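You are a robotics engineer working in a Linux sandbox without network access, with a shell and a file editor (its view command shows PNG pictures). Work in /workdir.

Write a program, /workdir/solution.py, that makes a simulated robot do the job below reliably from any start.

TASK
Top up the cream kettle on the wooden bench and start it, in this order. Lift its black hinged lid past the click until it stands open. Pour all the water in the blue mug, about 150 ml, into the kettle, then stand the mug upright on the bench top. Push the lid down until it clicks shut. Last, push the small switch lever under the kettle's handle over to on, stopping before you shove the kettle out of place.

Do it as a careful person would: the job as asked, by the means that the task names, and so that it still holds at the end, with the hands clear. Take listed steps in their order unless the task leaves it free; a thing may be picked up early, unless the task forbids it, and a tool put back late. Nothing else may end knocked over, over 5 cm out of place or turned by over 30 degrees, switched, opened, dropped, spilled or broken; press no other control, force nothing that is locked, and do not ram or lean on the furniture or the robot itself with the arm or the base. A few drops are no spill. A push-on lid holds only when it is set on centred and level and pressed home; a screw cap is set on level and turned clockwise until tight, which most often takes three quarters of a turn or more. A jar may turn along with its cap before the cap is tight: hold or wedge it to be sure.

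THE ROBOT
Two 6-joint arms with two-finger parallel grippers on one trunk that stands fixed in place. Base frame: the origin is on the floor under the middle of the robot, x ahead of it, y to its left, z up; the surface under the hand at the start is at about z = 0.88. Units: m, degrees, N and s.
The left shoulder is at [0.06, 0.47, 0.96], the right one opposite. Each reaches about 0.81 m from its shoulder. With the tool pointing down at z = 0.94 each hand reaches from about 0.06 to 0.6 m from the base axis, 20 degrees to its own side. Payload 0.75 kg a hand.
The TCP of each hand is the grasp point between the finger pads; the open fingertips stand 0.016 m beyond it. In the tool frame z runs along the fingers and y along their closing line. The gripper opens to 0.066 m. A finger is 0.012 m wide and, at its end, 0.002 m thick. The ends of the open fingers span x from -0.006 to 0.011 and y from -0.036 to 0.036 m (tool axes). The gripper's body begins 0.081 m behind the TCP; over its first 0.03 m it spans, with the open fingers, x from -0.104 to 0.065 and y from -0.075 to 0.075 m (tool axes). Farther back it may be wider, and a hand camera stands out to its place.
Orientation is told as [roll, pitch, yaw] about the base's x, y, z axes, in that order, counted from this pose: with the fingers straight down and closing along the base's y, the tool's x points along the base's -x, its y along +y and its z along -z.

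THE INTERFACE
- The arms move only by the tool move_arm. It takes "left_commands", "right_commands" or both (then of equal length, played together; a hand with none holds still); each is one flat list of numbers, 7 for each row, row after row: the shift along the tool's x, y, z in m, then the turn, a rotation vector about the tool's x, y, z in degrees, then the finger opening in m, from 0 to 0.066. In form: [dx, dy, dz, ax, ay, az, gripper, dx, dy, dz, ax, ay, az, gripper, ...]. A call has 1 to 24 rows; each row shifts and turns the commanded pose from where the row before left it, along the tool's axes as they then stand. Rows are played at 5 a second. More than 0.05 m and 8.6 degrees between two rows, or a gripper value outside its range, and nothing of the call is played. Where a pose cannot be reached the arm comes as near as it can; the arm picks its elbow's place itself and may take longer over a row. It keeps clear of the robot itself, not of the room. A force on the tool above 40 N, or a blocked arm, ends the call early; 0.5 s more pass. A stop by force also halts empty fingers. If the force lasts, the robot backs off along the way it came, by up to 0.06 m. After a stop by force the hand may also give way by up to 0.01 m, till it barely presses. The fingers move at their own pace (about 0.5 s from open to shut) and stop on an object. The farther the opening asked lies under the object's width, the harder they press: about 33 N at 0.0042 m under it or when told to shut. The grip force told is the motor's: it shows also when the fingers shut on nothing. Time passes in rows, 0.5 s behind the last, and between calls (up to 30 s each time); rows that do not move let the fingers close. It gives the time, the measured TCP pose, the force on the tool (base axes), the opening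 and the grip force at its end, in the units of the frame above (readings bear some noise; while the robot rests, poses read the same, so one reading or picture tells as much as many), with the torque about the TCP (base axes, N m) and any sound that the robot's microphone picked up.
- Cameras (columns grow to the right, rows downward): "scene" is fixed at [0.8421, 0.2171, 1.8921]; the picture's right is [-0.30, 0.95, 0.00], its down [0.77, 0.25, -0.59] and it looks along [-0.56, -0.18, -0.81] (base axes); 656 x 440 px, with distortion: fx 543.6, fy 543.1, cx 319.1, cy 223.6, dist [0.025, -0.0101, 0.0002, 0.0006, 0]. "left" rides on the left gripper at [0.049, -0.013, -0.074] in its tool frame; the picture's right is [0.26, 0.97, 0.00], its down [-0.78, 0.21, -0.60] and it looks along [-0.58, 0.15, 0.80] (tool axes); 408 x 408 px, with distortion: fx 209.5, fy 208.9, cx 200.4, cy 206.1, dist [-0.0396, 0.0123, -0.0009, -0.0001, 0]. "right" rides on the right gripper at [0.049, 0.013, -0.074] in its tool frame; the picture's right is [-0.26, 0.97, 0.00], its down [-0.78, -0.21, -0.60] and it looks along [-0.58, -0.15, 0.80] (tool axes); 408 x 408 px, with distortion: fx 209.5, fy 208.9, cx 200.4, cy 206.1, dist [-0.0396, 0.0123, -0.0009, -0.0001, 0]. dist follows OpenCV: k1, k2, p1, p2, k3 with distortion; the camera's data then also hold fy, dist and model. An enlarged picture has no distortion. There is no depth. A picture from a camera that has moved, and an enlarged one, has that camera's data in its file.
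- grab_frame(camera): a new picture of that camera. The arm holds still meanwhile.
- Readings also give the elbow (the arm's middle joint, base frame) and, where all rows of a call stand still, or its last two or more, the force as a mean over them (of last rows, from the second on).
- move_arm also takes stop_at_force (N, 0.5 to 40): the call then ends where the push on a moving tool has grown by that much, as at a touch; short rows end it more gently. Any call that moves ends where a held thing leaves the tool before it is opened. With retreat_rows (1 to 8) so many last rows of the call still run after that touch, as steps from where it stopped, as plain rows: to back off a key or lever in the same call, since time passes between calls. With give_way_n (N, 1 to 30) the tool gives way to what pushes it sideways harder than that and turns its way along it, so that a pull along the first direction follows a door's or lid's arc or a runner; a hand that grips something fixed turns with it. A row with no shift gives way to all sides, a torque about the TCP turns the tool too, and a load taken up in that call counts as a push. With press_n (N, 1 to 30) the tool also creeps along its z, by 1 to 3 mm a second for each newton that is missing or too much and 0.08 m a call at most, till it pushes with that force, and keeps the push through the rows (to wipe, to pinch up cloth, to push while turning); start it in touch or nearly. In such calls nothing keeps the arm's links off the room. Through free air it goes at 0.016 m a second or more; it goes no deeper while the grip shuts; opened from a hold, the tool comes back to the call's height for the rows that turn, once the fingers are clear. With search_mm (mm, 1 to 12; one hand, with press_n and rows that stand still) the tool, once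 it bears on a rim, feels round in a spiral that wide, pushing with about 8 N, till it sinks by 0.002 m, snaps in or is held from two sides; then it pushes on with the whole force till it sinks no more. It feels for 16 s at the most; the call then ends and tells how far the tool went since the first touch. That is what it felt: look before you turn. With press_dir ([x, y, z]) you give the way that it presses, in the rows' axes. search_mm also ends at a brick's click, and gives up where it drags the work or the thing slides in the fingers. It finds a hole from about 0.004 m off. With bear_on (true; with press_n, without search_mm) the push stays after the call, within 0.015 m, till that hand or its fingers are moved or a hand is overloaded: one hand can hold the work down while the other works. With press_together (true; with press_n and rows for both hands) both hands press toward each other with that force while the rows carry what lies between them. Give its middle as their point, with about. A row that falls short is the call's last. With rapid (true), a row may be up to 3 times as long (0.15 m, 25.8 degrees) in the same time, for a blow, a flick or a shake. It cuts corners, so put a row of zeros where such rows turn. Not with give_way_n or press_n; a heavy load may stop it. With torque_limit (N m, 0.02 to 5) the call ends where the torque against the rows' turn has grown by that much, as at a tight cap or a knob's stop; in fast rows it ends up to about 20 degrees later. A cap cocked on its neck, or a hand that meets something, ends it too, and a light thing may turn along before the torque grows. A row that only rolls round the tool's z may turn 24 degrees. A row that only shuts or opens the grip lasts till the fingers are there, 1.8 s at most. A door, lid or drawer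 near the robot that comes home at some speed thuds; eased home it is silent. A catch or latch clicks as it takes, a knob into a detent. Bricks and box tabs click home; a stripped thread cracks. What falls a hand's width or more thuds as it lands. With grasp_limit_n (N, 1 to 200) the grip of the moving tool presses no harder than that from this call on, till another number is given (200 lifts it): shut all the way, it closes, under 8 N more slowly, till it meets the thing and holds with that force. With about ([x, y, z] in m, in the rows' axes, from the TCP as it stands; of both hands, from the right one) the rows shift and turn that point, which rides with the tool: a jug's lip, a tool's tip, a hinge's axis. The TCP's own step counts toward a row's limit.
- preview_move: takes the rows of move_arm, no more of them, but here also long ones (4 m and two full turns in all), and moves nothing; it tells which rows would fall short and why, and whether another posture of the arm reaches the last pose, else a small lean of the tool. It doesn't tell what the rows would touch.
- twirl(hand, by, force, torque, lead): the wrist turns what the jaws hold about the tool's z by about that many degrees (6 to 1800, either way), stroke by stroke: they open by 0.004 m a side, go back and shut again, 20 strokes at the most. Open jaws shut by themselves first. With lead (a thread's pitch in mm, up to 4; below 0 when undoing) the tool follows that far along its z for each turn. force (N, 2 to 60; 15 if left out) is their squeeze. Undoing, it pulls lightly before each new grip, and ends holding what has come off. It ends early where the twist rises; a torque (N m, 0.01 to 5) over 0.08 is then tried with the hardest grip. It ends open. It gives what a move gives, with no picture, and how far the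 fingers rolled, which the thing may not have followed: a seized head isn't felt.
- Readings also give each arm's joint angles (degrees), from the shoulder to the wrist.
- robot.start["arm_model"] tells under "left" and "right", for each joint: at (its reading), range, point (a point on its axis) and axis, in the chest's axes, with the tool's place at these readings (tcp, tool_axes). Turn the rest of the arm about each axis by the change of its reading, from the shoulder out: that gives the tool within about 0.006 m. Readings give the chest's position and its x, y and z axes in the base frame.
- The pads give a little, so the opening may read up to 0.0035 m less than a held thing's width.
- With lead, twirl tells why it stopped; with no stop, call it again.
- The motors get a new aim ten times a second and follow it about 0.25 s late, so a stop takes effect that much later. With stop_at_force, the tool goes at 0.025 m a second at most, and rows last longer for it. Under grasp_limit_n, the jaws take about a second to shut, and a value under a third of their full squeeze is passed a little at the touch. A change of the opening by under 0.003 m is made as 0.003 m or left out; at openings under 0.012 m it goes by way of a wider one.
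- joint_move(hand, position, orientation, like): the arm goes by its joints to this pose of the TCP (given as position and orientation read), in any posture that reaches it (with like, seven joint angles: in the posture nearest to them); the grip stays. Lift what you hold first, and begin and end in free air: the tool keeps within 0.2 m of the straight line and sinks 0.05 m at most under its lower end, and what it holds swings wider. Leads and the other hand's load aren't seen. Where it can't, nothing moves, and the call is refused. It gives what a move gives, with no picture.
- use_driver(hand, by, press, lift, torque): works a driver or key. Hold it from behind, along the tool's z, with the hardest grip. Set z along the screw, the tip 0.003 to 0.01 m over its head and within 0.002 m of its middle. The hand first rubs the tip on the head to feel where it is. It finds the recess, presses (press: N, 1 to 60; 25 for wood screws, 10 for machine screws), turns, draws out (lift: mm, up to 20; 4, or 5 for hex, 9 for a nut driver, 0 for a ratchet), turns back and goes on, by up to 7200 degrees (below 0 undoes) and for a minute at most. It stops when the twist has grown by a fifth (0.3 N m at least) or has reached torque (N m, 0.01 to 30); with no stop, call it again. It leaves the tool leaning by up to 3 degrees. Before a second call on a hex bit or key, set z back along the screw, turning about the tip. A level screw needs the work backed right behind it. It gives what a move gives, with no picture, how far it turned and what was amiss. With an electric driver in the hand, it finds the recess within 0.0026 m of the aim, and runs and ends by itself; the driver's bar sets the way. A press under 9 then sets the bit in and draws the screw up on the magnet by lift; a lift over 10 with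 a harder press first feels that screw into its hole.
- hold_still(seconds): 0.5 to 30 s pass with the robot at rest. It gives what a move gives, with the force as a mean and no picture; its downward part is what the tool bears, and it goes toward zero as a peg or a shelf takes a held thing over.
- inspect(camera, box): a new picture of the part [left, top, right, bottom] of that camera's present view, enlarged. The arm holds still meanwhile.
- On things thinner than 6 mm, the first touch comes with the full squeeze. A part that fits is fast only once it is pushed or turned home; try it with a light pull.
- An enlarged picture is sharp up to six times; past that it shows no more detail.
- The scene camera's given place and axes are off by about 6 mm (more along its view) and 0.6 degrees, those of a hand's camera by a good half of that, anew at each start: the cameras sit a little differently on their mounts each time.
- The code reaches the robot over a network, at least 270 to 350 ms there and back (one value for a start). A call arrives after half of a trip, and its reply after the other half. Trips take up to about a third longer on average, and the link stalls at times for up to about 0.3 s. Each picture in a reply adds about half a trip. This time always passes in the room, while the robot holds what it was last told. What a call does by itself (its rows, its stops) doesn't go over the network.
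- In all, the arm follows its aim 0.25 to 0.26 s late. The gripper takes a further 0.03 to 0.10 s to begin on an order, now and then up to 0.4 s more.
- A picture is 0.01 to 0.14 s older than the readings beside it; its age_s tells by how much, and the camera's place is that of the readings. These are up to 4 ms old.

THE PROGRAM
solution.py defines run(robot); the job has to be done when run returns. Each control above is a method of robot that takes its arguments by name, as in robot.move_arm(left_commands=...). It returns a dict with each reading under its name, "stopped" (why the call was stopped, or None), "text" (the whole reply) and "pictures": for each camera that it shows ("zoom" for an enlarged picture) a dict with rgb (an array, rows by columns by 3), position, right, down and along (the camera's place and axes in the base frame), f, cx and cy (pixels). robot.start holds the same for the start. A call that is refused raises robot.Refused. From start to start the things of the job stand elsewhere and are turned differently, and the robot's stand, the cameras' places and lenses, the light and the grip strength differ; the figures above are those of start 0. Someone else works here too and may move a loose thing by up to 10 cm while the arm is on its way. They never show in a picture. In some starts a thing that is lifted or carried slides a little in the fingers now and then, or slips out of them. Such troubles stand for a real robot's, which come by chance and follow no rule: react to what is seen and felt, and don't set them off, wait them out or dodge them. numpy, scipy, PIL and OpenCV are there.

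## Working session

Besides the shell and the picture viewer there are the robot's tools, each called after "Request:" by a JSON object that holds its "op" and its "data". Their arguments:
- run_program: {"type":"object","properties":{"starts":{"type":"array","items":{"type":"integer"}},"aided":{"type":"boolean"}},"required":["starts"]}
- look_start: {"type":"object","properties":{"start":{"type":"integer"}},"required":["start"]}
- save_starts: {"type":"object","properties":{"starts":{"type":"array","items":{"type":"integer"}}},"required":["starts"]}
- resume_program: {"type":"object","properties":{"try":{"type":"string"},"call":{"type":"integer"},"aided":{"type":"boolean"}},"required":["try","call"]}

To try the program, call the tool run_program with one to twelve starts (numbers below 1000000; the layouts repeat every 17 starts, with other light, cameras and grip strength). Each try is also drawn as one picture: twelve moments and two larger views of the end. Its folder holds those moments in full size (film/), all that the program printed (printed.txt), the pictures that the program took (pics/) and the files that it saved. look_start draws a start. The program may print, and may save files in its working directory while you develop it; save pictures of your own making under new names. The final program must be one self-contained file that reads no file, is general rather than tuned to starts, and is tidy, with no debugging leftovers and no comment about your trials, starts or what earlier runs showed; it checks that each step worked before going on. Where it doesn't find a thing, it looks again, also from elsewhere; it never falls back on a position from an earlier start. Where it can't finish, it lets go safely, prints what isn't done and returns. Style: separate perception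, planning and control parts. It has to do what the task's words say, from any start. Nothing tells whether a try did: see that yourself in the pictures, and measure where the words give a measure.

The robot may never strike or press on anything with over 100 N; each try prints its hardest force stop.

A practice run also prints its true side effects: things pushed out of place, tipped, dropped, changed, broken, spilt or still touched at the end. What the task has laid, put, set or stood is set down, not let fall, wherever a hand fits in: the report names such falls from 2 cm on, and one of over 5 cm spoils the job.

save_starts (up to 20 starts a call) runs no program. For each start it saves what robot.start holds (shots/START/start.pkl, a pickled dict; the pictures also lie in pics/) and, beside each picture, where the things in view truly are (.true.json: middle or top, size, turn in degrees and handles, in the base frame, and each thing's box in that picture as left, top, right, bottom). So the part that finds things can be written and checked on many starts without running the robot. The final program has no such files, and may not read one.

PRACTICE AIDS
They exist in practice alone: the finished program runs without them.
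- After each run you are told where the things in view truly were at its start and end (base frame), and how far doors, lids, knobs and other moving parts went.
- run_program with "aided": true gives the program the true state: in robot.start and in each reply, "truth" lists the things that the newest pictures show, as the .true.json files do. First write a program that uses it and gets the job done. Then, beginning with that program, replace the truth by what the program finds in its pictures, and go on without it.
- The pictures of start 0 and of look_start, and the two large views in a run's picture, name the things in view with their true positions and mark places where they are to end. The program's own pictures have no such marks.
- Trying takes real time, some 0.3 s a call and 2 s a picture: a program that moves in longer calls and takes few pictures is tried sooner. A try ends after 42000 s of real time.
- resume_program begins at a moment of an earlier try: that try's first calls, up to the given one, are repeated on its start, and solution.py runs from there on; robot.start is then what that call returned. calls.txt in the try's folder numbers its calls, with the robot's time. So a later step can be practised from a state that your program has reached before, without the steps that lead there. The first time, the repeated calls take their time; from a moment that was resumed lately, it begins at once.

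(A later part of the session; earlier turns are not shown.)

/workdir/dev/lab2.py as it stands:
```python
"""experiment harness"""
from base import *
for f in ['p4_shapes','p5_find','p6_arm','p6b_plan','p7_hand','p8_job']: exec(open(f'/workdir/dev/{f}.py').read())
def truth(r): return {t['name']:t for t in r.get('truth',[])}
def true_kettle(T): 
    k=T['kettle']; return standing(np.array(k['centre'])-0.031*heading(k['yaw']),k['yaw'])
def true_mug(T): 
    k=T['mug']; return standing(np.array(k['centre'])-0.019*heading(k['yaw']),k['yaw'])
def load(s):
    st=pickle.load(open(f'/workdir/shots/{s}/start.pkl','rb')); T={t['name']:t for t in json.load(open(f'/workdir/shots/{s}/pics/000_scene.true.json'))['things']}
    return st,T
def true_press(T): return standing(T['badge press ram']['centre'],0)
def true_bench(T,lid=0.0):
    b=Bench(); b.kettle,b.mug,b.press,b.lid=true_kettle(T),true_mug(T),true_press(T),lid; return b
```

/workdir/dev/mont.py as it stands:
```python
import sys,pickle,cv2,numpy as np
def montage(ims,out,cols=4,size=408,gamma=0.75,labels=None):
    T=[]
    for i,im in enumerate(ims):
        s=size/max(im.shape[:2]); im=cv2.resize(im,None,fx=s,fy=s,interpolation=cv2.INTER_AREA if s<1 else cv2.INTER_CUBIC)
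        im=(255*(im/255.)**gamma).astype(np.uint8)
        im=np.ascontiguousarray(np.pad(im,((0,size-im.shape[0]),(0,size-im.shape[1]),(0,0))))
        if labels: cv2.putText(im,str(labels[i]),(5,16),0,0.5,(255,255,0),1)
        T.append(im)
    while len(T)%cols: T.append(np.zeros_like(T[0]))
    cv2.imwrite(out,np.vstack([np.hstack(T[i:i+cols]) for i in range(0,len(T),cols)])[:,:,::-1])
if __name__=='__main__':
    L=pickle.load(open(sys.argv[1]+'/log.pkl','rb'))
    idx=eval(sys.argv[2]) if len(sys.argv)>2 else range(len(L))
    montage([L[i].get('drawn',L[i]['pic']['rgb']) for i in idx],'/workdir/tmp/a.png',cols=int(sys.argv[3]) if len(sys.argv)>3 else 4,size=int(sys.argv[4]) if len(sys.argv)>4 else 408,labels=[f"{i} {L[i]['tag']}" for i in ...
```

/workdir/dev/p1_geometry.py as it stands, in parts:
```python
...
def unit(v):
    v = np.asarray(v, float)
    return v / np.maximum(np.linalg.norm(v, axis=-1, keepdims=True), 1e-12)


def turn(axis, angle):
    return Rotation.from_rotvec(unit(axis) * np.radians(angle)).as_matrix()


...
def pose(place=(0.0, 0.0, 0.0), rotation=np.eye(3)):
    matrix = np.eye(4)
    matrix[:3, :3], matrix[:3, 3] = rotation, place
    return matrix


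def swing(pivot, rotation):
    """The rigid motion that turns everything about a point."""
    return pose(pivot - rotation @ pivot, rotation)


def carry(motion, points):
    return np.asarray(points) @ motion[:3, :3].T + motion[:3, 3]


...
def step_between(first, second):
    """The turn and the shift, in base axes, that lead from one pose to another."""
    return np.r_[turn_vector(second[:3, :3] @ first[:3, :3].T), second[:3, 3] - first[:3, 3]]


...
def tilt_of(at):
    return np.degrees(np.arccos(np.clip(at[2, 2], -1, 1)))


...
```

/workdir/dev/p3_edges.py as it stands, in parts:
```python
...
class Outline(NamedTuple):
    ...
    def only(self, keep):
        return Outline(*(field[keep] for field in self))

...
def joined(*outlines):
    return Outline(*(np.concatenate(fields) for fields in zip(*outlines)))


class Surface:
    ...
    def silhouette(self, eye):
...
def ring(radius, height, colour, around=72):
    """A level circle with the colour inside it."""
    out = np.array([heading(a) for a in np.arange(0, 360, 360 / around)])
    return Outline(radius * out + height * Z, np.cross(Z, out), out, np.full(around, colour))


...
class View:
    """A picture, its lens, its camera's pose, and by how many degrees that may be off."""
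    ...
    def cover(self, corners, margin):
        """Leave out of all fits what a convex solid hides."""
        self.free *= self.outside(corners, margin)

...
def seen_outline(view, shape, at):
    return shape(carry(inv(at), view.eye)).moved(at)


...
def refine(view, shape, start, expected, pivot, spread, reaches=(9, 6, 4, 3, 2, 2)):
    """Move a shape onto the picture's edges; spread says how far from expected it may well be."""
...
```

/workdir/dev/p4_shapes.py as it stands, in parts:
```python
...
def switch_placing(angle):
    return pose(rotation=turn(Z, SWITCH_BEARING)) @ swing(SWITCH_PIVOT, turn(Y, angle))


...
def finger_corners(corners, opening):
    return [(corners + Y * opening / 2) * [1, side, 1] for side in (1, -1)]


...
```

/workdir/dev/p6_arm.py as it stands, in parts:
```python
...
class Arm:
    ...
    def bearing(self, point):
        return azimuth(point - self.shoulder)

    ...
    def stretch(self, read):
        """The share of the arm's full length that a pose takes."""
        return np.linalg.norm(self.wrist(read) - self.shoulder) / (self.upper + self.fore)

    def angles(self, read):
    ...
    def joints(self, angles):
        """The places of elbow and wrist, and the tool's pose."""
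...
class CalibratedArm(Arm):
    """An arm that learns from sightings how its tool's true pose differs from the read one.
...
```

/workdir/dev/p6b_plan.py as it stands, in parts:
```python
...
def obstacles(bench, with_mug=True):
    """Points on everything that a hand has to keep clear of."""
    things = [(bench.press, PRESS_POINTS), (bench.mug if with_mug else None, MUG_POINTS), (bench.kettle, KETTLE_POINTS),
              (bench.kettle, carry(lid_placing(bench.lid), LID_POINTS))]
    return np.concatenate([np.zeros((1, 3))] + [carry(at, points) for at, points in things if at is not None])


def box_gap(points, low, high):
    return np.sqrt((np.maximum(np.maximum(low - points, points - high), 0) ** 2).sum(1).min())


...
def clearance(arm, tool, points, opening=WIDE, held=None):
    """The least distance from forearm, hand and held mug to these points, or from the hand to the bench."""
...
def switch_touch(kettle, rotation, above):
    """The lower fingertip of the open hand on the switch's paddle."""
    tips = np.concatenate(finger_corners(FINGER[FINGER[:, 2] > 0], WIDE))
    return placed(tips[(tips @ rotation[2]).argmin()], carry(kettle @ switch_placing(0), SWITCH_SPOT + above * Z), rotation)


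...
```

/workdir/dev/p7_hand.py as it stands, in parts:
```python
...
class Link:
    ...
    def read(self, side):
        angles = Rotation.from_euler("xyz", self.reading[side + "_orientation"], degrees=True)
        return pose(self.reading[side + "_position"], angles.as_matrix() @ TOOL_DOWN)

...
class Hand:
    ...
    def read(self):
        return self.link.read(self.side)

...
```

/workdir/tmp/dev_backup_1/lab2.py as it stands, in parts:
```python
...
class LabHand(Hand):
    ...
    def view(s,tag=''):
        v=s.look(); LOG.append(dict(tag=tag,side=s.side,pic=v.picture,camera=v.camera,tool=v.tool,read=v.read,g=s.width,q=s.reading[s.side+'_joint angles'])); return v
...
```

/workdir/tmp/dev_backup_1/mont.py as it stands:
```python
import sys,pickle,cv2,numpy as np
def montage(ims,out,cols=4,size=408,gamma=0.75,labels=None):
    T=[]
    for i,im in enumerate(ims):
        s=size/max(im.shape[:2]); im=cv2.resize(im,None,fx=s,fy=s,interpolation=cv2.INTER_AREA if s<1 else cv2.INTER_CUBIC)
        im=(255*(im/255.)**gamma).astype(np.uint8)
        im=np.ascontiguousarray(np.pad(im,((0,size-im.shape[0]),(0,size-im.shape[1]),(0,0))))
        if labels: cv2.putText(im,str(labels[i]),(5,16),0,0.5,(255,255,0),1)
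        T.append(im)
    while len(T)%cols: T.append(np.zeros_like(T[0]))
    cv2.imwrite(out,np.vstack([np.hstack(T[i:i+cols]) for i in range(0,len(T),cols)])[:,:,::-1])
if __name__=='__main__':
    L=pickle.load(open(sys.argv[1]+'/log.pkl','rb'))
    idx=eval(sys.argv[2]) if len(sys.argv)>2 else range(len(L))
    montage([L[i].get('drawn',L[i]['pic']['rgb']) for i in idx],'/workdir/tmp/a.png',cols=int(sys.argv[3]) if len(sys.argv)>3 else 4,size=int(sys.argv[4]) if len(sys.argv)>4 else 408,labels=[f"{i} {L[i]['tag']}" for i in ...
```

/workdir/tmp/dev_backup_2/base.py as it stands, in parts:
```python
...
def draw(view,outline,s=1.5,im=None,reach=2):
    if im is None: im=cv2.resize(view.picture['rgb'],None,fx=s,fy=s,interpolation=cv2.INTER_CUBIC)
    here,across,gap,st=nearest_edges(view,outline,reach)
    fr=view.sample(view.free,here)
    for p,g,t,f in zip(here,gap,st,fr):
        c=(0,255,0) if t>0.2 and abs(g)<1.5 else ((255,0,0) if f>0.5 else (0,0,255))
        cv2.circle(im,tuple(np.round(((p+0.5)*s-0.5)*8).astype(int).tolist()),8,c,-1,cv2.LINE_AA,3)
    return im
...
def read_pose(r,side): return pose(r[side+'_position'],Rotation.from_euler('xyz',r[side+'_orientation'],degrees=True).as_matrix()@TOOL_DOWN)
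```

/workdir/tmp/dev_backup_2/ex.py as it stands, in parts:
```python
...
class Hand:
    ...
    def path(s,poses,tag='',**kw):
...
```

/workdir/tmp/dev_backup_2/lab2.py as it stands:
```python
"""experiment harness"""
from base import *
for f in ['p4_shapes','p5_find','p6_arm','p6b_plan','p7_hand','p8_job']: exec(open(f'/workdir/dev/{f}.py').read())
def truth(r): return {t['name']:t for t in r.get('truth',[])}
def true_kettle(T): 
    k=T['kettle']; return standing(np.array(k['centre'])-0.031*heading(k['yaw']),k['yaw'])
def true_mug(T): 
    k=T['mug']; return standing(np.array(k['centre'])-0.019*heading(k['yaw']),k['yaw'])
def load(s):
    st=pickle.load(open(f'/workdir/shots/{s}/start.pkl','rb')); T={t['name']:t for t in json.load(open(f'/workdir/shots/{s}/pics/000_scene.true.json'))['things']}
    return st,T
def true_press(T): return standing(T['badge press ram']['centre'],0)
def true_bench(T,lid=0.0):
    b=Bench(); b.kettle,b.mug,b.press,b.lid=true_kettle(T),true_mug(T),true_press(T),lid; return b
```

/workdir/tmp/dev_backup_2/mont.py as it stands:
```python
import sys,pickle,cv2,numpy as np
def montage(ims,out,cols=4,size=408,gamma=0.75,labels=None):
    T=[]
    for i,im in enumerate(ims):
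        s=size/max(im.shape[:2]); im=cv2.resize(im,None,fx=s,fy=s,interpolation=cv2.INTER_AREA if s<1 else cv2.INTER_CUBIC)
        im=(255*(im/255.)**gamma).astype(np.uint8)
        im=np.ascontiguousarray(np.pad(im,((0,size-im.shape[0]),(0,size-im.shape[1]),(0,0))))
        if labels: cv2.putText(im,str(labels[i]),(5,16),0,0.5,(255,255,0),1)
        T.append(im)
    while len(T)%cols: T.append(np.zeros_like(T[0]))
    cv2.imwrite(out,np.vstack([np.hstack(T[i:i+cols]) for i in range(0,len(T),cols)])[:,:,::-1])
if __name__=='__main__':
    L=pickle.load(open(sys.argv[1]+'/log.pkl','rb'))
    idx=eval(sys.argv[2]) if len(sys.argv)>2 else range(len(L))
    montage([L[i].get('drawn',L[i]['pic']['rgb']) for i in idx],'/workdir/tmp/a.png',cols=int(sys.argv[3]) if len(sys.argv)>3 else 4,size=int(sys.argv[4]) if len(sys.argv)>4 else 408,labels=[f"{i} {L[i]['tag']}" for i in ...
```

View /workdir/tmp/a.png

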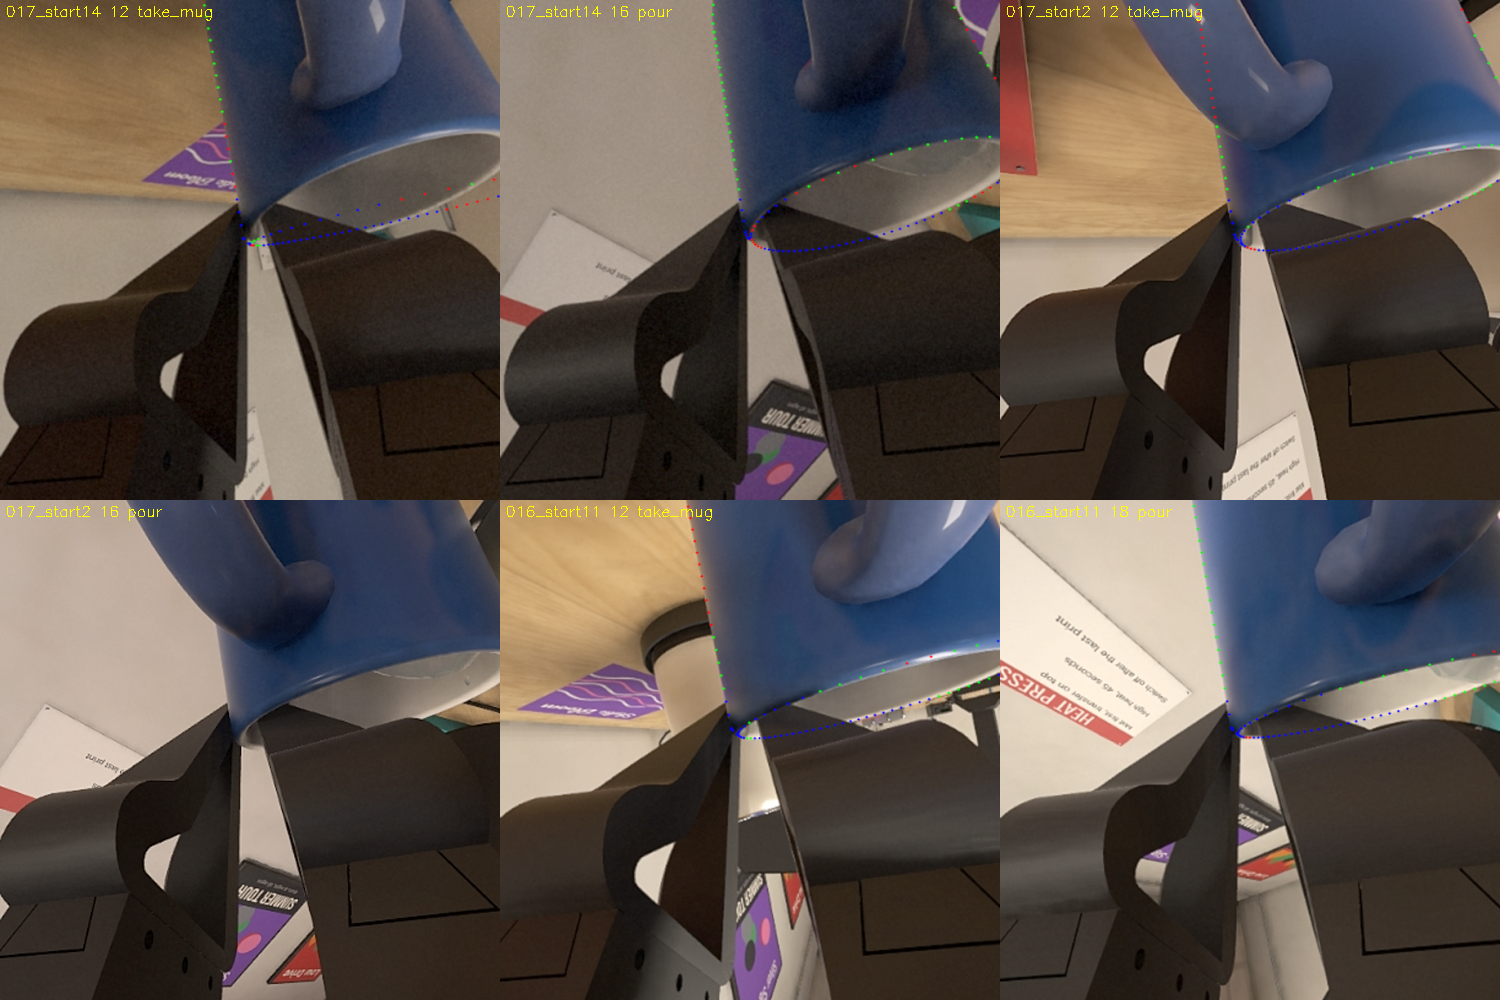

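```bash
cd /workdir/dev; cat > t5.py <<'E'
from lab2 import *
import glob
st,T=load(0); A={s:Arm(st,s) for s in SIDES}; rows=[]
for f in sorted(sum([glob.glob(f'/workdir/runs/{p}*/moves.pkl') for p in sys.argv[1:]],[])):
    M=pickle.load(open(f,'rb')); best={}
    for m in M:
        r=m['reading']; s=m['side']; F=np.linalg.norm(r[s+'_ft_force']); k=A[s].stretch(read_pose(r,s)); key=m['where'][:9]+s[0]
        rows.append((k,F)); b=best.get(key,(0,0)); best[key]=(max(b[0],F),max(b[1],k))
    print(f.split('/')[3],' '.join(f'{k} {F:.0f}/{s:.3f}' for k,(F,s) in best.items() if F>24 or s>0.94))
R=np.array(rows)
for lo,hi in ((0,.8),(.8,.86),(.86,.9),(.9,.92),(.92,.94),(.94,.95),(.95,.96),(.96,.97),(.97,1)):
    x=R[(R[:,0]>=lo)&(R[:,0]<hi),1]
    if len(x): print(lo,hi,len(x),np.percentile(x,[50,90,100]).round())
E
python3 t5.py 016 017; python3 - <<'E'
import pickle
M=pickle.load(open('/workdir/runs/017_start14/moves.pkl','rb'))
print([m for m in M if m['reading']['stopped']][1]['reading']['text'][:1500])
E
```

```text
016_start0 holding_kl 25/0.964 unlatch_ll 37/0.934 pourr 27/0.896 push_to_cl 33/0.950 switch_onl 26/0.955
016_start11 holding_kl 26/0.943 pourr 27/0.906 push_to_cl 29/0.977 switch_onl 30/0.986
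017_start12 press_rimr 28/0.790 pourr 33/0.936 push_to_cl 25/0.939 switch_onl 28/0.946
017_start14 top_upr 26/0.935 pourr 37/0.999 release_mr 39/0.985
017_start15 press_rimr 28/0.654 holding_kl 27/0.953 pourr 25/0.864 push_to_cl 35/0.950 switch_onl 31/0.957
017_start16 pourr 33/0.931
017_start2 unlatch_ll 25/0.878 pourr 28/0.910 push_to_cl 25/0.927
017_start5 press_rimr 28/0.611 holding_kl 25/0.909
0 0.8 241 [11. 18. 28.]
0.8 0.86 164 [13. 22. 26.]
0.86 0.9 143 [17. 25. 29.]
0.9 0.92 46 [18. 25. 33.]
0.92 0.94 58 [15. 30. 37.]
0.94 0.95 18 [14. 31. 33.]
0.95 0.96 10 [25. 29. 31.]
0.96 0.97 2 [28. 31. 31.]
0.97 1 15 [20. 38. 39.]
clock: 94.3
left_position: [0.3262, 0.1426, 1.2189]
left_orientation: [-2.4, -33.3, -45.1]
left_ft_force: [-0.3, 2.8, -3.9]
left_wrist_torque: [-0.17, -0.05, -0.04]
left_grip_width: 0.0658
left_grip_force: 0.0
left_joint angles: [51.4, -4.0, 0.0, 70.0, -1.0, 80.8, 5.4]
left_elbow: [0.0841, 0.4401, 1.2631]
right_position: [0.5727, -0.0724, 1.1518]
right_orientation: [-50.7, -33.9, 67.6]
right_ft_force: [-13.0, -16.4, -15.6]
right_wrist_torque: [0.25, -0.17, 0.25]
right_grip_width: 0.0057
right_grip_force: 33.1
right_joint angles: [48.8, 40.8, 0.0, 28.0, -41.4, 69.3, -2.6]
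right_elbow: [0.219, -0.2889, 1.1479]
right joints allow a turn about the tool's z of: [170.0, -170.0]
chest position: [0.0001, -0.0001, 0.9601]
chest axes: [[1.0, 0.0, -0.0001], [0.0, 1.0, 0.0], [0.0001, 0.0, 1.0]]
stops so far: 2, the hardest at 40 N
stopped in row 8 (right hand): the force on the tool passed its limit at 40 N (the readings are from after the stop); the commanded pose is now the measured one
```

```bash
cd /workdir; ls runs/017_start12/film | tail -5; python3 - <<'E'
import cv2,numpy as np,glob
a=cv2.imread(sorted(glob.glob('/workdir/runs/017_start12/film/*'))[-2]); print(sorted(glob.glob('/workdir/runs/017_start12/film/*')))
ims=[a]+[cv2.imread(f'/workdir/shots/{s}/pics/000_{c}.png') for s,c in ((12,'scene'),(11,'left'),(12,'left'))]
import sys; sys.path.insert(0,'dev')
from mont import montage
montage([i[:,:,::-1] for i in ims],'/workdir/tmp/a.png',cols=2,size=640)
E
cd dev; python3 - <<'E'
from lab2 import *
np.set_printoptions(precision=3)
for run in ('017_start12','016_start11','014_start11','017_start15','017_start2','016_start0'):
    s=int(run.split('start')[1]); st,T=load(s); A=Arm(st,'left')
    try: M=pickle.load(open(f'/workdir/runs/{run}/moves.pkl','rb'))
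    except Exception as e: print(run,e); continue
    sw=np.array(T['badge press ram']['centre'])+[-0.159,0.727,0]
    M=[m for m in M if m['side']=='left']; m=min(M,key=lambda m:m['reading']['left_position'][2]); r=m['reading']
    e,w,_=A.joints(A.angles(read_pose(r,'left'))); print(run,'elbow',e,'wrist',w,'rel',(e-sw)[:2],(w-sw)[:2],r['left_joint angles'],'leant' in r['text'])
E
```

```text
07_122s.png
08_144s.png
09_172s.png
10_195s.png
11_221s.png
['/workdir/runs/017_start12/film/00_0s.png', '/workdir/runs/017_start12/film/01_16s.png', '/workdir/runs/017_start12/film/02_34s.png', '/workdir/runs/017_start12/film/03_57s.png', '/workdir/runs/017_start12/film/04_70s.png', '/workdir/runs/017_start12/film/05_90s.png', '/workdir/runs/017_start12/film/06_102s.png', '/workdir/runs/017_start12/film/07_122s.png', '/workdir/runs/017_start12/film/08_144s.png', '/workdir/runs/017_start12/film/09_172s.png', '/workdir/runs/017_start12/film/10_195s.png', '/workdir/runs/017_start12/film/11_221s.png']
017_start12 elbow [0.303 0.354 1.106] wrist [0.567 0.227 1.041] rel [-0.153  0.077] [ 0.111 -0.05 ] [25.6, 50.4, 0.0, 51.9, 65.5, 46.7, 32.8] True
016_start11 elbow [0.3   0.315 1.07 ] wrist [0.551 0.152 1.047] rel [-0.056  0.038] [ 0.195 -0.125] [32.9, 57.9, 0.0, 36.2, 47.1, 44.5, 46.8] False
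014_start11 elbow [0.311 0.327 1.06 ] wrist [0.571 0.179 1.036] rel [-0.045  0.05 ] [ 0.215 -0.098] [29.7, 59.8, 0.0, 34.6, 50.7, 53.4, 22.6] True
017_start15 elbow [0.28  0.306 1.096] wrist [0.515 0.13  1.039] rel [-0.126 -0.071] [ 0.109 -0.247] [36.7, 52.4, 0.0, 48.5, 58.7, 41.0, 41.1] False
017_start2 elbow [0.282 0.327 1.114] wrist [0.526 0.169 1.038] rel [-0.124 -0.   ] [ 0.12  -0.158] [32.9, 48.6, 0.0, 55.9, 63.7, 44.6, 34.4] False
016_start0 elbow [0.273 0.299 1.098] wrist [0.503 0.115 1.043] rel [-0.133 -0.078] [ 0.097 -0.262] [38.7, 51.9, 0.0, 48.6, 53.8, 35.5, 46.4] False
```

View /workdir/tmp/a.png

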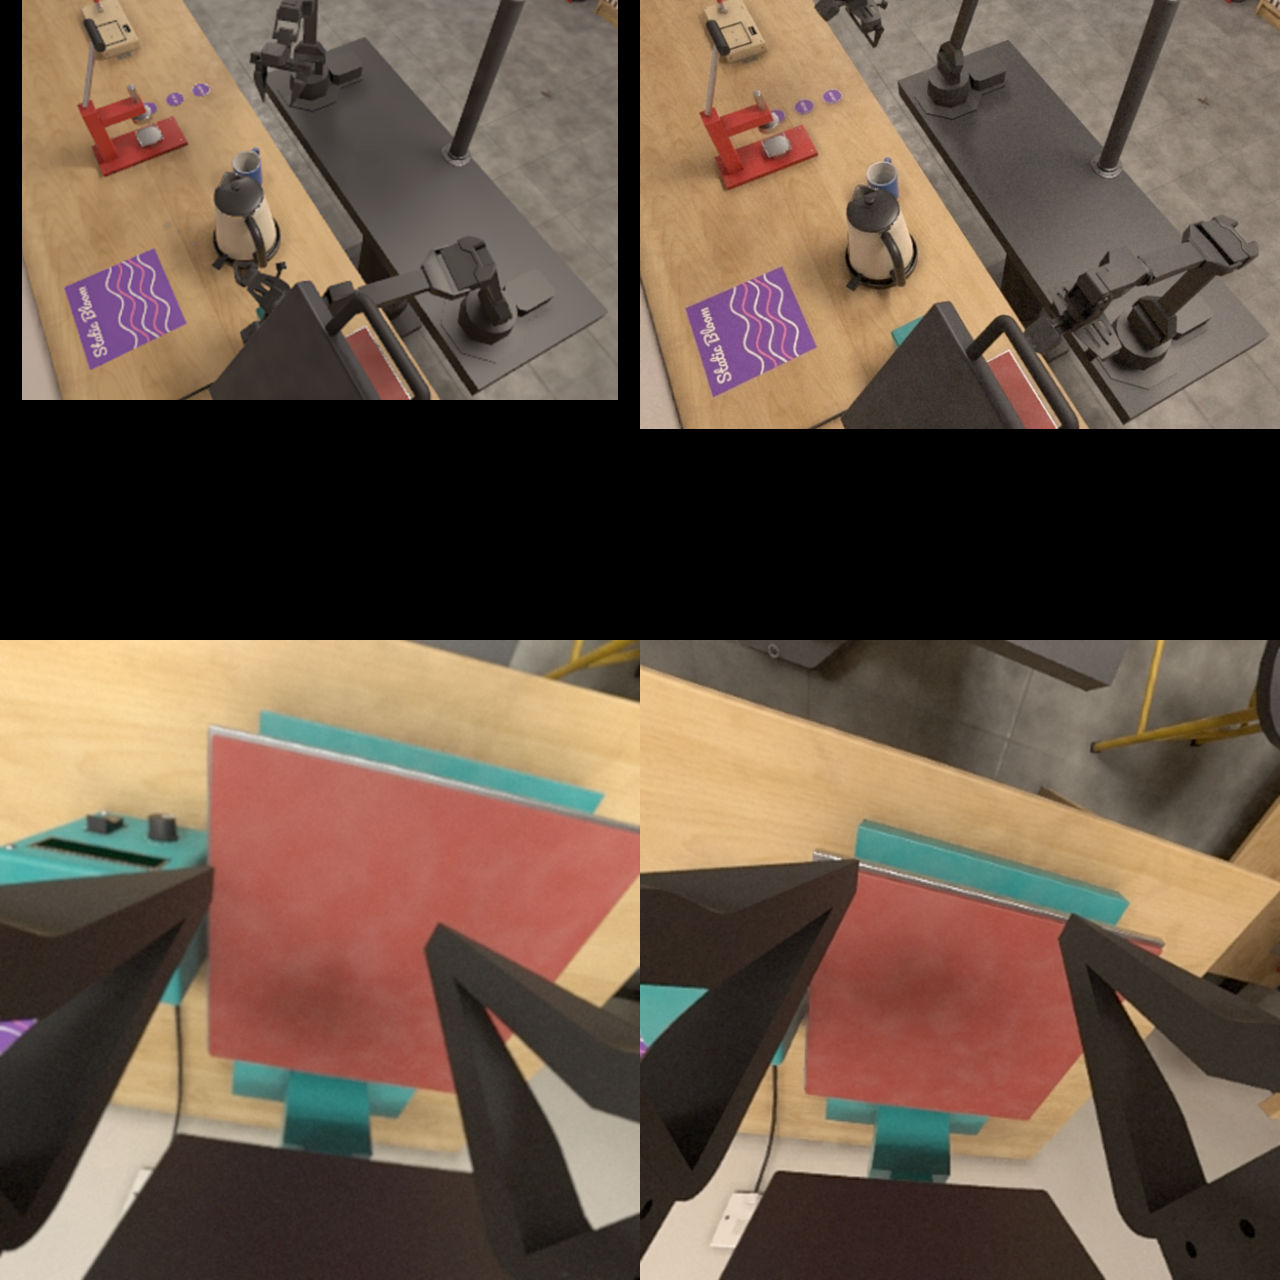

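```bash
cd /workdir; grep -h "leant" runs/014_start11/printed.txt runs/014_start11/*.txt | sort | uniq | cut -c1-160 | head; cd dev; cat > t6.py <<'E'
from lab2 import *
np.set_printoptions(precision=3)
for s in eval(sys.argv[1]):
    st,T=load(s); b=true_bench(T); K=b.kettle; L=CalibratedArm(st,'left'); pts=obstacles(b); pts=pts[np.linalg.norm(pts[:,:2]-K[:2,3],axis=1)<0.16]
    sw=np.array(T['badge press ram']['centre'])+[-0.159,0.727,0]; bearing=L.bearing(carry(K@switch_placing(0),SWITCH_SPOT)); R=[]
    for swerve,dip,roll in itertools.product(range(-39,-8,3),range(24,46,3),(-85,-95,-105,-115,-125)):
        rot=aim(bearing+swerve,dip,roll); tools=[switch_touch(K,rot,a) for a in (-0.011,0.02)]
        e,w,_=L.joints(L.angles(tools[0])); P=np.linspace(e,w,30); over=P[P[:,1]>sw[1]-0.055]
        t=min(tools,key=lambda t:clearance(L,t,pts)); local=carry(inv(t),pts); boxes=HAND_BOXES+[(lo-Y*WIDE/2,hi+Y*WIDE/2) for lo,hi in FINGER_BOXES]; g=[box_gap(local,*x) for x in boxes]
        R.append((swerve,dip,roll,L.stretch(tools[0]),over[:,2].min() if len(over) else 2,min(g),np.argmin(g)))
    R=np.array(R); print(s,'box y',sw[1])
    for c in (0.002,0.005,0.008,0.012):
        Q=R[R[:,5]>=c]; print('  c',c,'least stretch',Q[Q[:,3].argmin()],'highest',(lambda Z_:Z_[Z_[:,4].argmax()])(Q[Q[:,3]<max(0.955,Q[:,3].min()+0.005)]))
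E
python3 t6.py "[11,12,14,0]"
```

```text
   ! left 24.0  the left forearm leant on something, up to 19 N
   ! left 25.0  the left forearm leant on something, up to 21 N
   ! left 26.5  the left forearm leant on something, up to 21 N
   ! left 28.0  the left forearm leant on something, up to 24 N
   ! left 29.5  the left forearm leant on something, up to 27 N
   ! left 31.0  the left forearm leant on something, up to 31 N hardest press of base, trunk or arm so far: 31 N
   ! left 32.5  the left forearm leant on something, up to 32 N hardest press of base, trunk or arm so far: 32 N
   ! left 34.0  the left forearm leant on something, up to 31 N hardest press of base, trunk or arm so far: 32 N
   ! left 35.9 stopped in row 1 (left hand): the arm was blocked (forearm on something out the left forearm leant on something, up to 45 N hardest press of base
11 box y 0.27699999999999997
  c 0.002 least stretch [-15.     24.    -85.      0.903   1.067   0.004   0.   ] highest [-21.     33.    -95.      0.951   1.077   0.003   0.   ]
  c 0.005 least stretch [-18.     27.    -85.      0.921   1.07    0.006   1.   ] highest [-21.     30.    -85.      0.941   1.073   0.005   1.   ]
  c 0.008 least stretch [ -30.      24.    -115.       0.951    1.044    0.01     0.   ] highest [ -30.      24.    -115.       0.951    1.044    0.01     0.   ]
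  c 0.012 least stretch [ -33.      24.    -115.       0.962    1.039    0.013    1.   ] highest [ -33.      24.    -115.       0.962    1.039    0.013    1.   ]
12 box y 0.27699999999999997
  c 0.002 least stretch [-18.     24.    -85.      0.857   1.048   0.004   0.   ] highest [-27.     39.    -95.      0.94    1.085   0.002   1.   ]
  c 0.005 least stretch [-21.     27.    -85.      0.876   1.055   0.005   1.   ] highest [-30.     39.    -85.      0.951   1.083   0.008   1.   ]
  c 0.008 least stretch [ -33.      24.    -115.       0.91     1.028    0.01     0.   ] highest [ -30.      39.    -105.       0.952    1.08     0.009    0.   ]
  c 0.012 least stretch [ -36.      24.    -115.       0.923    1.028    0.013    1.   ] highest [ -33.      36.    -105.       0.948    1.073    0.015    0.   ]
14 box y 0.32699999999999996
  c 0.002 least stretch [-18.     24.    -85.      0.855   1.085   0.004   0.   ] highest [-24.     36.    -95.      0.917   1.103   0.002   1.   ]
  c 0.005 least stretch [-21.     27.    -85.      0.874   1.088   0.006   1.   ] highest [-27.     36.    -95.      0.924   1.098   0.006   1.   ]
  c 0.008 least stretch [ -33.      24.    -115.       0.908    1.056    0.009    0.   ] highest [-30.     36.    -85.      0.936   1.093   0.009   1.   ]
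  c 0.012 least stretch [ -36.      24.    -115.       0.921    1.054    0.013    1.   ] highest [ -33.      36.    -105.       0.946    1.087    0.014    0.   ]
0 box y 0.377
  c 0.002 least stretch [ -9.     24.    -85.      0.894   2.      0.004   0.   ] highest [-33.     24.    -95.      0.951   2.      0.012   1.   ]
  c 0.005 least stretch [-12.     27.    -85.      0.91    2.      0.005   1.   ] highest [-33.     24.    -95.      0.951   2.      0.012   1.   ]
  c 0.008 least stretch [ -24.     24.   -115.      0.93    2.      0.01    0.  ] highest [-33.     24.    -95.      0.951   2.      0.012   1.   ]
  c 0.012 least stretch [ -27.      24.    -115.       0.94     2.       0.013    1.   ] highest [ -30.      24.    -105.       0.947    2.       0.012    1.   ]
```

```bash
cd /workdir/dev; cat > t7.py <<'E'
from lab2 import *
np.set_printoptions(precision=1)
def mug_outline2(eye):
    body = SURFACES["mug"].silhouette(eye)
    near = seam(MUG_RIM_RADIUS, MUG_HEIGHT, BLUE, eye, 120)
    if eye[2] < MUG_HEIGHT + 0.003: return joined(body,near)
    rim = ring(MUG_RIM_RADIUS, MUG_HEIGHT, WHITE)
    return joined(body, near, rim.only(unit((eye-rim.points)*[1,1,0])[:,None,:].__matmul__(rim.outward[:,:,None])[:,0,0]<0.15))
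def seam(radius, height, colour, eye, around=72):
    circle = ring(radius, height, colour, around)
    near = (unit((eye - circle.points) * [1, 1, 0]) * circle.outward).sum(1) > 0.15
    return circle._replace(outward=np.tile(Z, (len(near), 1))).only(near)
def fit_held(view,held,shape):
    view.cover(carry(held,np.concatenate([np.array(MUG_HANDLE)+s*Y for s in (-0.008,0.008)])),4)
    starts=[swing(PAD,turn(Y,a))@held for a in range(-24,25,6)]
    return max((refine(view,shape,s,held,PAD,[3,10,3,0.003,0.002,0.003],reaches=(14,9,6,4,3,2)) for s in starts),key=lambda f:f.count)
ims=[];lab=[]
for run in sys.argv[1:]:
    L=pickle.load(open(f'/workdir/runs/{run}/log.pkl','rb')); held=None; o=run; K=None
    for i,l in enumerate(L):
        if 'kettle' in l['truth']: K=true_kettle(l['truth'])
        if l['side']!='right' or l['held'] is None: continue
        if l['tag']=='take_mug': held=l['held']
        v=View(l['pic']); v.camera=l['mount']
        for f in finger_corners(np.r_[FINGER,FINGER_ROOT],l['g']): v.cover(f,3)
        f=fit_held(v,held,mug_outline2); st=step_between(held,f.pose); dp=carry(f.pose@inv(held),PAD)-PAD; held=f.pose
        m=l['truth'].get('mug'); w=l['tool']@held
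        if l['tag']=='take_mug' or np.linalg.norm(st[:3])>2.5 or f.support<0.6:
            print(run,i,'%.2f %d'%(f.support,f.count),st[:3],dp*1000,'tilt %.0f/%d'%(tilt_of(w),m['tilt']),(carry(w,[0.019,0,0.0475])-l['kettle'][:3,3]-(m['centre']-K[:3,3]))*1000)
            ims.append(draw(v,seen_outline(v,mug_outline2,held))); lab.append(f'{run} {i}')
        o+=' %.2f'%f.support
    print('    ',o)
montage(ims[:16],'/workdir/tmp/a.png',cols=4,size=380,labels=lab)
E
python3 t7.py 017_start14 017_start2 016_start11 016_start0 017_start12 017_start5 017_start15 017_start16
```

```text
017_start14 12 0.57 19 [ 0.4 -7.2 -0.8] [0.7 0.  0.2] tilt 8/12 [  4.4 -14.7   1.7]
017_start14 14 0.47 18 [ 0.  -0.1  0.6] [-0.2  0.6  0.3] tilt 28/29 [-5.8 -9.3  5.8]
017_start14 17 0.52 19 [-2.4 -0.6  2.8] [-0.4  0.5 -0.1] tilt 32/31 [-7.7 -2.   4.6]
     017_start14 0.57 0.47 0.69 0.70 0.52 0.68 0.77 0.71 0.71 0.71 0.65
017_start2 12 0.86 34 [ 1.2 -0.4  0.3] [-0.3 -0.1  2.3] tilt 2/1 [ 0.8 -0.3 -0.2]
017_start2 24 0.74 33 [ 2.3 -1.  -0.4] [-1.4 -0.7  2.2] tilt 3/2 [ 2.9 -3.1  1.2]
     017_start2 0.86 0.92 0.87 0.84 0.90 0.92 0.74 0.97 0.90 0.87 0.89 0.83 0.87 0.84 0.91 0.90
016_start11 12 0.57 23 [ 1.4 -0.6 -0. ] [-0.   1.4  0.9] tilt 2/3 [  8.1 -15.1  -2.7]
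016_start11 22 0.50 25 [ 0.8 -6.7  0.2] [-1.2 -0.6  0.9] tilt 6/1 [11.  -6.9 -4.3]
     016_start11 0.57 0.89 0.91 0.91 0.86 0.88 0.88 0.80 0.94 0.50
016_start0 12 0.71 53 [ 2.7 -6.5  1.2] [-2.8  0.5  3.2] tilt 7/7 [ 7.8 -3.9  1.8]
016_start0 15 0.93 67 [-3.6 -0.4  3.5] [-0.4  0.1  0.8] tilt 37/36 [1.7 0.8 6.2]
     016_start0 0.71 0.94 0.93 0.95 0.89 0.88 0.89 0.91 0.96 0.92
017_start12 12 0.83 70 [ 4.1 -6.7 -1.6] [-1.1 -1.8  4.5] tilt 8/9 [ 3.6 -4.2 -1.6]
017_start12 14 0.77 62 [-2.2 -0.8  2.9] [-0.8  0.1  0.3] tilt 25/25 [ 0.7 -4.   2.6]
017_start12 15 0.87 65 [-2.  -0.8  2.5] [-0.7 -0.   0.3] tilt 42/42 [ 1.7 -3.3  2. ]
     017_start12 0.83 0.77 0.87 0.93 0.83 0.90 0.91 0.89 0.80 0.86
017_start5 12 0.57 28 [-0.5 -1.5  1.1] [-0.7  1.  -0.2] tilt 2/2 [1.1 1.  1.6]
017_start5 14 0.81 50 [ 2.8 -0.4  1. ] [-1.6  1.1  3.9] tilt 24/24 [4.3 1.1 0.2]
017_start5 20 0.92 52 [-2.9 -0.5  2.7] [-0.6  0.1  0.8] tilt 105/106 [ 5.8  2.1 -4.8]
017_start5 21 0.87 55 [ 1.7 -1.8 -1. ] [ 0.1 -0.   0.2] tilt 21/21 [ 6.5  3.9 -1.5]
     017_start5 0.57 0.81 0.83 0.84 0.86 0.85 0.87 0.92 0.87 0.91
017_start15 12 0.73 49 [ 2.8 -0.9  0.9] [-2.2  1.3  2.9] tilt 3/3 [-0.8  0.5 -0. ]
     017_start15 0.73 0.95 0.86 0.89 0.81 0.83 0.84 0.86 0.96 0.83
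017_start16 12 0.65 39 [ 1.9 -2.5 -0.4] [-2.  -1.   1.8] tilt 3/2 [-2.   2.2 -2.8]
     017_start16 0.65 0.91 0.88 0.89 0.86 0.82 0.83 0.89 0.93 0.76
```

View /workdir/tmp/a.png

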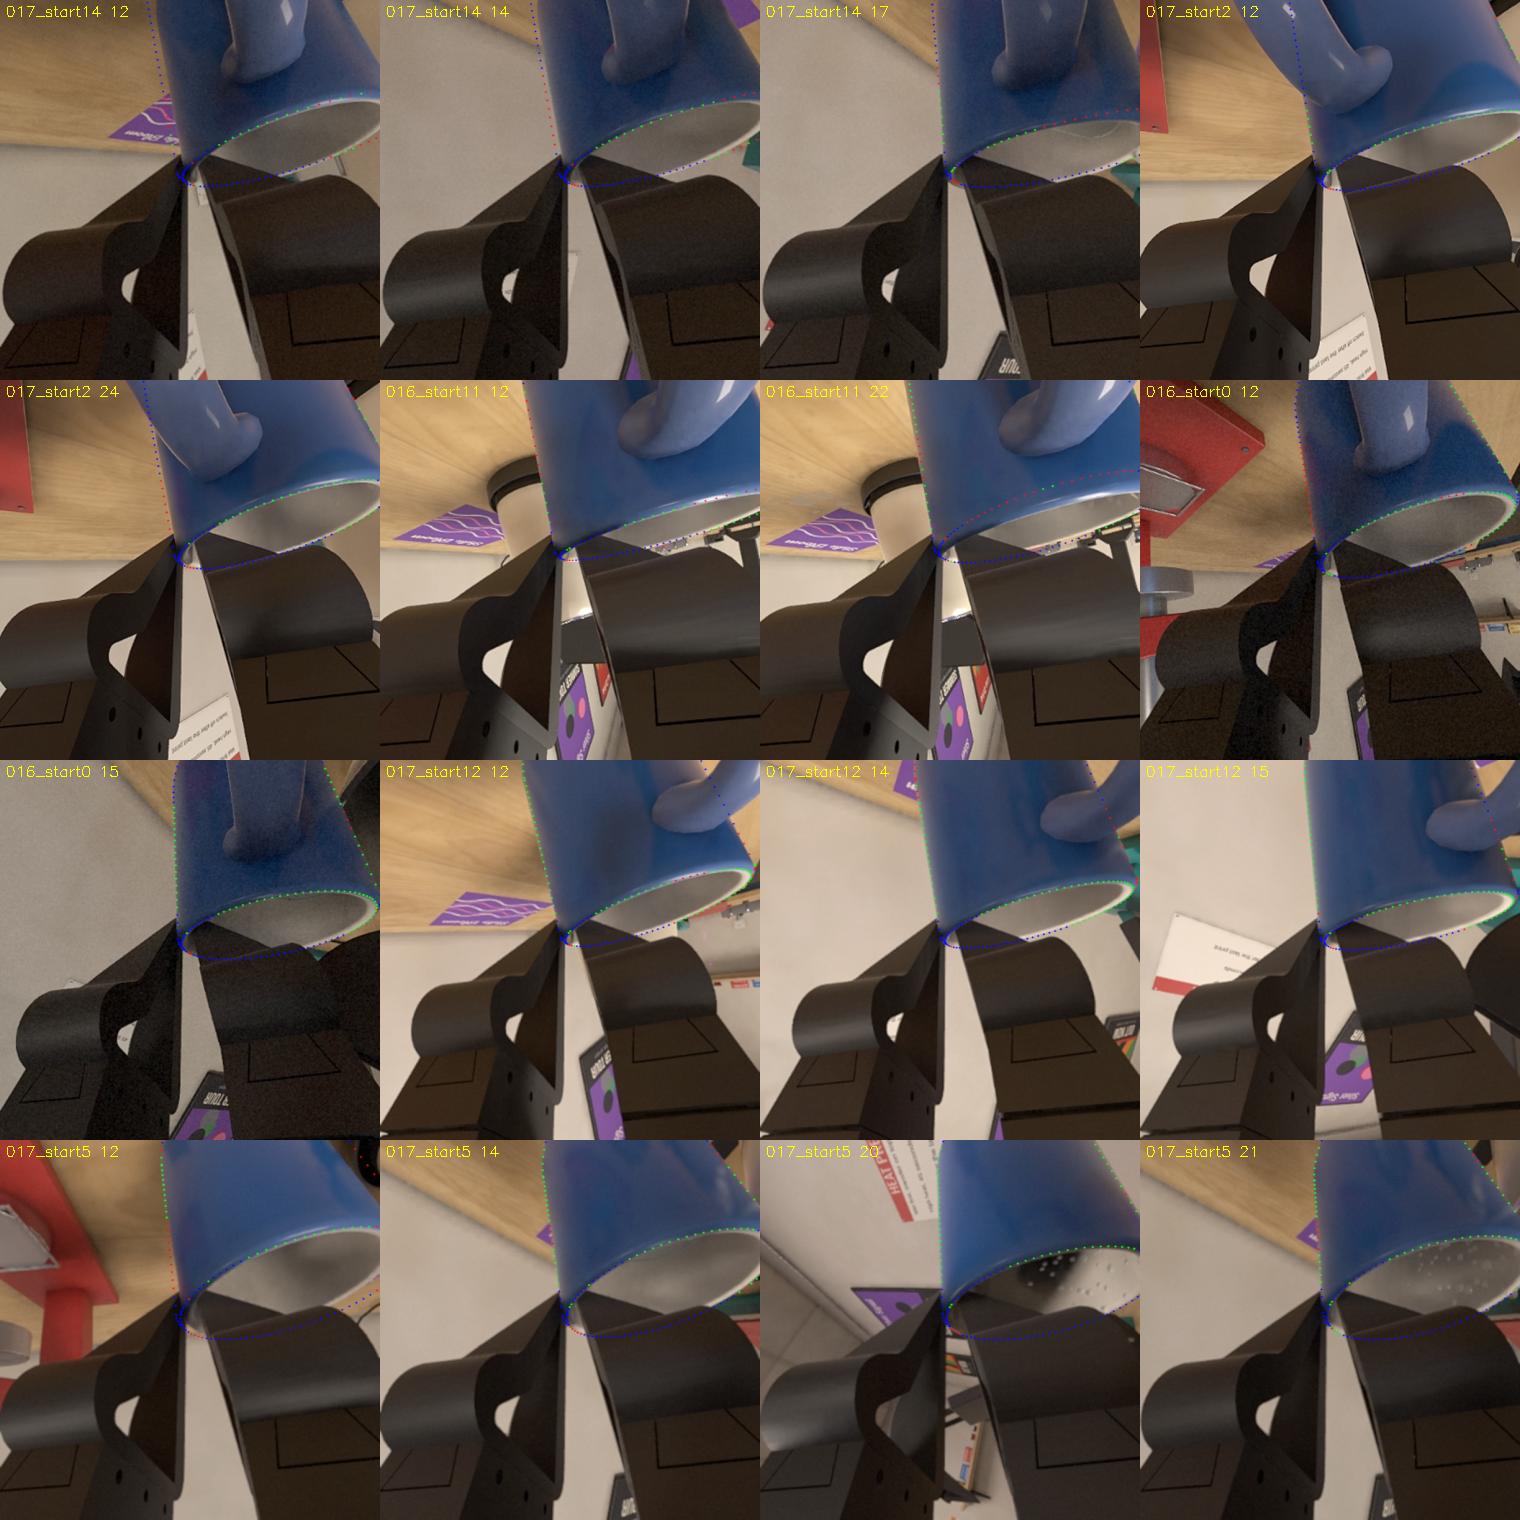

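```bash
cd /workdir/dev; python3 - <<'E'
s=open('t7.py').read()
s=s.replace('''    view.cover(carry(held,np.concatenate([np.array(MUG_HANDLE)+s*Y for s in (-0.008,0.008)])),4)
''','')
s=s.replace("[3,10,3,0.003,0.002,0.003],reaches=(14,9,6,4,3,2))","[5,10,5,0.004,0.002,0.004])").replace('range(-24,25,6)','range(-24,25,8)')
s=s.replace("v=View(l['pic']);","v=View(shrunk(l['pic'],SH));").replace("v.cover(f,3)","v.cover(f,1)")
s=s.replace("ims=[];lab=[]","""def shrunk(p,k):
    return {**p,'rgb':cv2.resize(p['rgb'],None,fx=1/k,fy=1/k,interpolation=cv2.INTER_AREA),'f':p['f']/k,'fy':p.get('fy',p['f'])/k,'cx':(p['cx']+.5)/k-.5,'cy':(p['cy']+.5)/k-.5}
def geo(held):
    ax=held[:3,2]; fw=unit(np.cross(Y,ax)); fw*=np.sign(fw[2]); e=TIP_EDGE-carry(held,MUG_HEIGHT*Z)
    return 'dip %.0f depth %.1f ahead %.1f roll %.1f'%(np.degrees(np.arcsin(-ax[2])),-e@ax*1000,e@fw*1000,np.degrees(np.arcsin(ax[1])))
SH=3
ims=[];lab=[]""")
s=s.replace("if l['tag']=='take_mug': held=l['held']","if l['tag']=='take_mug': held=l['held']; print(run,'planned',geo(held))")
s=s.replace("if l['tag']=='take_mug' or np","if l['tag']=='take_mug' or i==14 or np").replace("st[:3],dp*1000,","geo(held),").replace("mug_outline2,held)))","mug_outline2,held),s=3))")
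open('t7.py','w').write(s)
E
python3 t7.py 017_start14 017_start2 016_start11 016_start0 017_start12 017_start5 017_start15 017_start16
```

```text
017_start14 planned dip 38 depth 17.1 ahead 14.9 roll 0.2
017_start14 12 0.66 28 dip 47 depth 16.8 ahead 13.1 roll -1.0 tilt 9/12 [  3.1 -11.9   2. ]
017_start14 14 0.81 34 dip 47 depth 16.7 ahead 12.1 roll -1.2 tilt 27/29 [-5.4 -6.1  5.3]
017_start14 17 0.89 36 dip 46 depth 14.8 ahead 8.2 roll -5.4 tilt 31/31 [-6.   0.5  3.1]
017_start14 20 0.90 49 dip 49 depth 14.3 ahead 1.3 roll -4.7 tilt 26/25 [1.3 3.8 1.8]
     017_start14 0.66 0.81 0.95 0.97 0.89 0.95 0.91 0.90 0.89 0.88 0.85
017_start2 planned dip 46 depth 20.8 ahead 10.2 roll -0.1
017_start2 12 0.60 29 dip 48 depth 20.7 ahead 7.8 roll 0.5 tilt 3/1 [0.7 0.5 0.5]
017_start2 14 0.70 35 dip 47 depth 20.0 ahead 6.9 roll 0.5 tilt 24/23 [ 0.2 -0.2  0.7]
017_start2 18 0.58 30 dip 48 depth 19.4 ahead 6.6 roll 0.5 tilt 1/1 [ 1.   0.6 -0. ]
017_start2 planned dip 46 depth 19.1 ahead 12.0 roll -0.1
017_start2 24 0.65 33 dip 49 depth 19.5 ahead 8.5 roll 0.9 tilt 4/2 [ 2.1 -1.1  1.8]
     017_start2 0.60 0.70 0.69 0.64 0.67 0.58 0.65 0.88 0.85 0.86 0.81 0.87 0.82 0.85 0.87 0.76
016_start11 planned dip 38 depth 15.9 ahead 15.3 roll -0.2
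016_start11 12 0.90 31 dip 39 depth 15.0 ahead 13.2 roll -0.1 tilt 2/3 [  7.7 -14.1  -3. ]
016_start11 14 0.85 29 dip 39 depth 15.0 ahead 12.5 roll -0.2 tilt 22/23 [-1.5 -8.  -3.4]
016_start11 22 0.82 36 dip 44 depth 14.6 ahead 11.0 roll 0.3 tilt 5/1 [ 9.4 -9.6 -4.4]
     016_start11 0.90 0.85 0.95 0.90 0.94 0.96 0.96 0.97 0.87 0.82
016_start0 planned dip 46 depth 20.0 ahead 11.7 roll -0.1
016_start0 12 0.97 73 dip 54 depth 19.2 ahead 4.1 roll 0.6 tilt 8/7 [ 7.1 -2.1  1.6]
016_start0 14 0.97 72 dip 53 depth 18.7 ahead 3.4 roll -0.4 tilt 23/23 [2.4 2.4 4.7]
016_start0 15 0.98 68 dip 53 depth 18.3 ahead 1.8 roll -5.1 tilt 37/36 [1.9 2.3 5.4]
     016_start0 0.97 0.97 0.98 0.94 0.85 0.93 0.92 0.99 0.93 0.99
017_start12 planned dip 38 depth 17.7 ahead 13.2 roll -0.1
017_start12 12 0.82 63 dip 46 depth 16.2 ahead 6.5 roll 4.0 tilt 9/9 [ 3.5 -2.9 -1.6]
017_start12 14 0.80 58 dip 47 depth 16.5 ahead 4.5 roll 0.1 tilt 26/25 [ 1.7 -1.8  2.6]
017_start12 15 0.90 61 dip 47 depth 16.5 ahead 3.7 roll -3.2 tilt 43/42 [ 2.2 -1.5  1.6]
     017_start12 0.82 0.80 0.90 0.91 0.87 0.91 0.86 0.92 0.79 0.84
017_start5 planned dip 54 depth 21.3 ahead 9.2 roll 0.1
017_start5 12 0.70 38 dip 58 depth 22.4 ahead 5.3 roll 0.2 tilt 4/2 [5.  1.  2.3]
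017_start5 14 0.82 47 dip 59 depth 22.6 ahead 4.0 roll 0.3 tilt 24/24 [3.3 1.9 4.3]
017_start5 15 0.86 56 dip 61 depth 23.0 ahead 1.0 roll 0.4 tilt 42/41 [4.4 6.3 3.3]
017_start5 20 0.90 56 dip 59 depth 21.3 ahead 0.2 roll -4.1 tilt 106/106 [ 3.   4.7 -5.1]
     017_start5 0.70 0.82 0.86 0.82 0.89 0.91 0.82 0.90 0.84 0.86
017_start15 planned dip 46 depth 19.5 ahead 12.8 roll -0.1
017_start15 12 0.88 54 dip 48 depth 19.2 ahead 8.2 roll 0.5 tilt 3/3 [-0.3  0.6  1.2]
017_start15 14 0.99 63 dip 47 depth 18.8 ahead 6.8 roll 0.9 tilt 24/24 [-1.6  4.5  2.6]
     017_start15 0.88 0.99 0.89 0.91 0.85 0.92 0.96 0.92 0.95 0.98
017_start16 planned dip 38 depth 17.6 ahead 14.3 roll 0.4
017_start16 12 0.80 41 dip 40 depth 18.0 ahead 10.1 roll 2.4 tilt 3/2 [-1.4  2.1 -3.2]
017_start16 14 0.98 51 dip 41 depth 18.4 ahead 9.5 roll 1.9 tilt 24/23 [ 1.3 -1.9  0.5]
     017_start16 0.80 0.98 1.01 0.96 0.90 0.91 0.89 0.91 0.90 0.81
```

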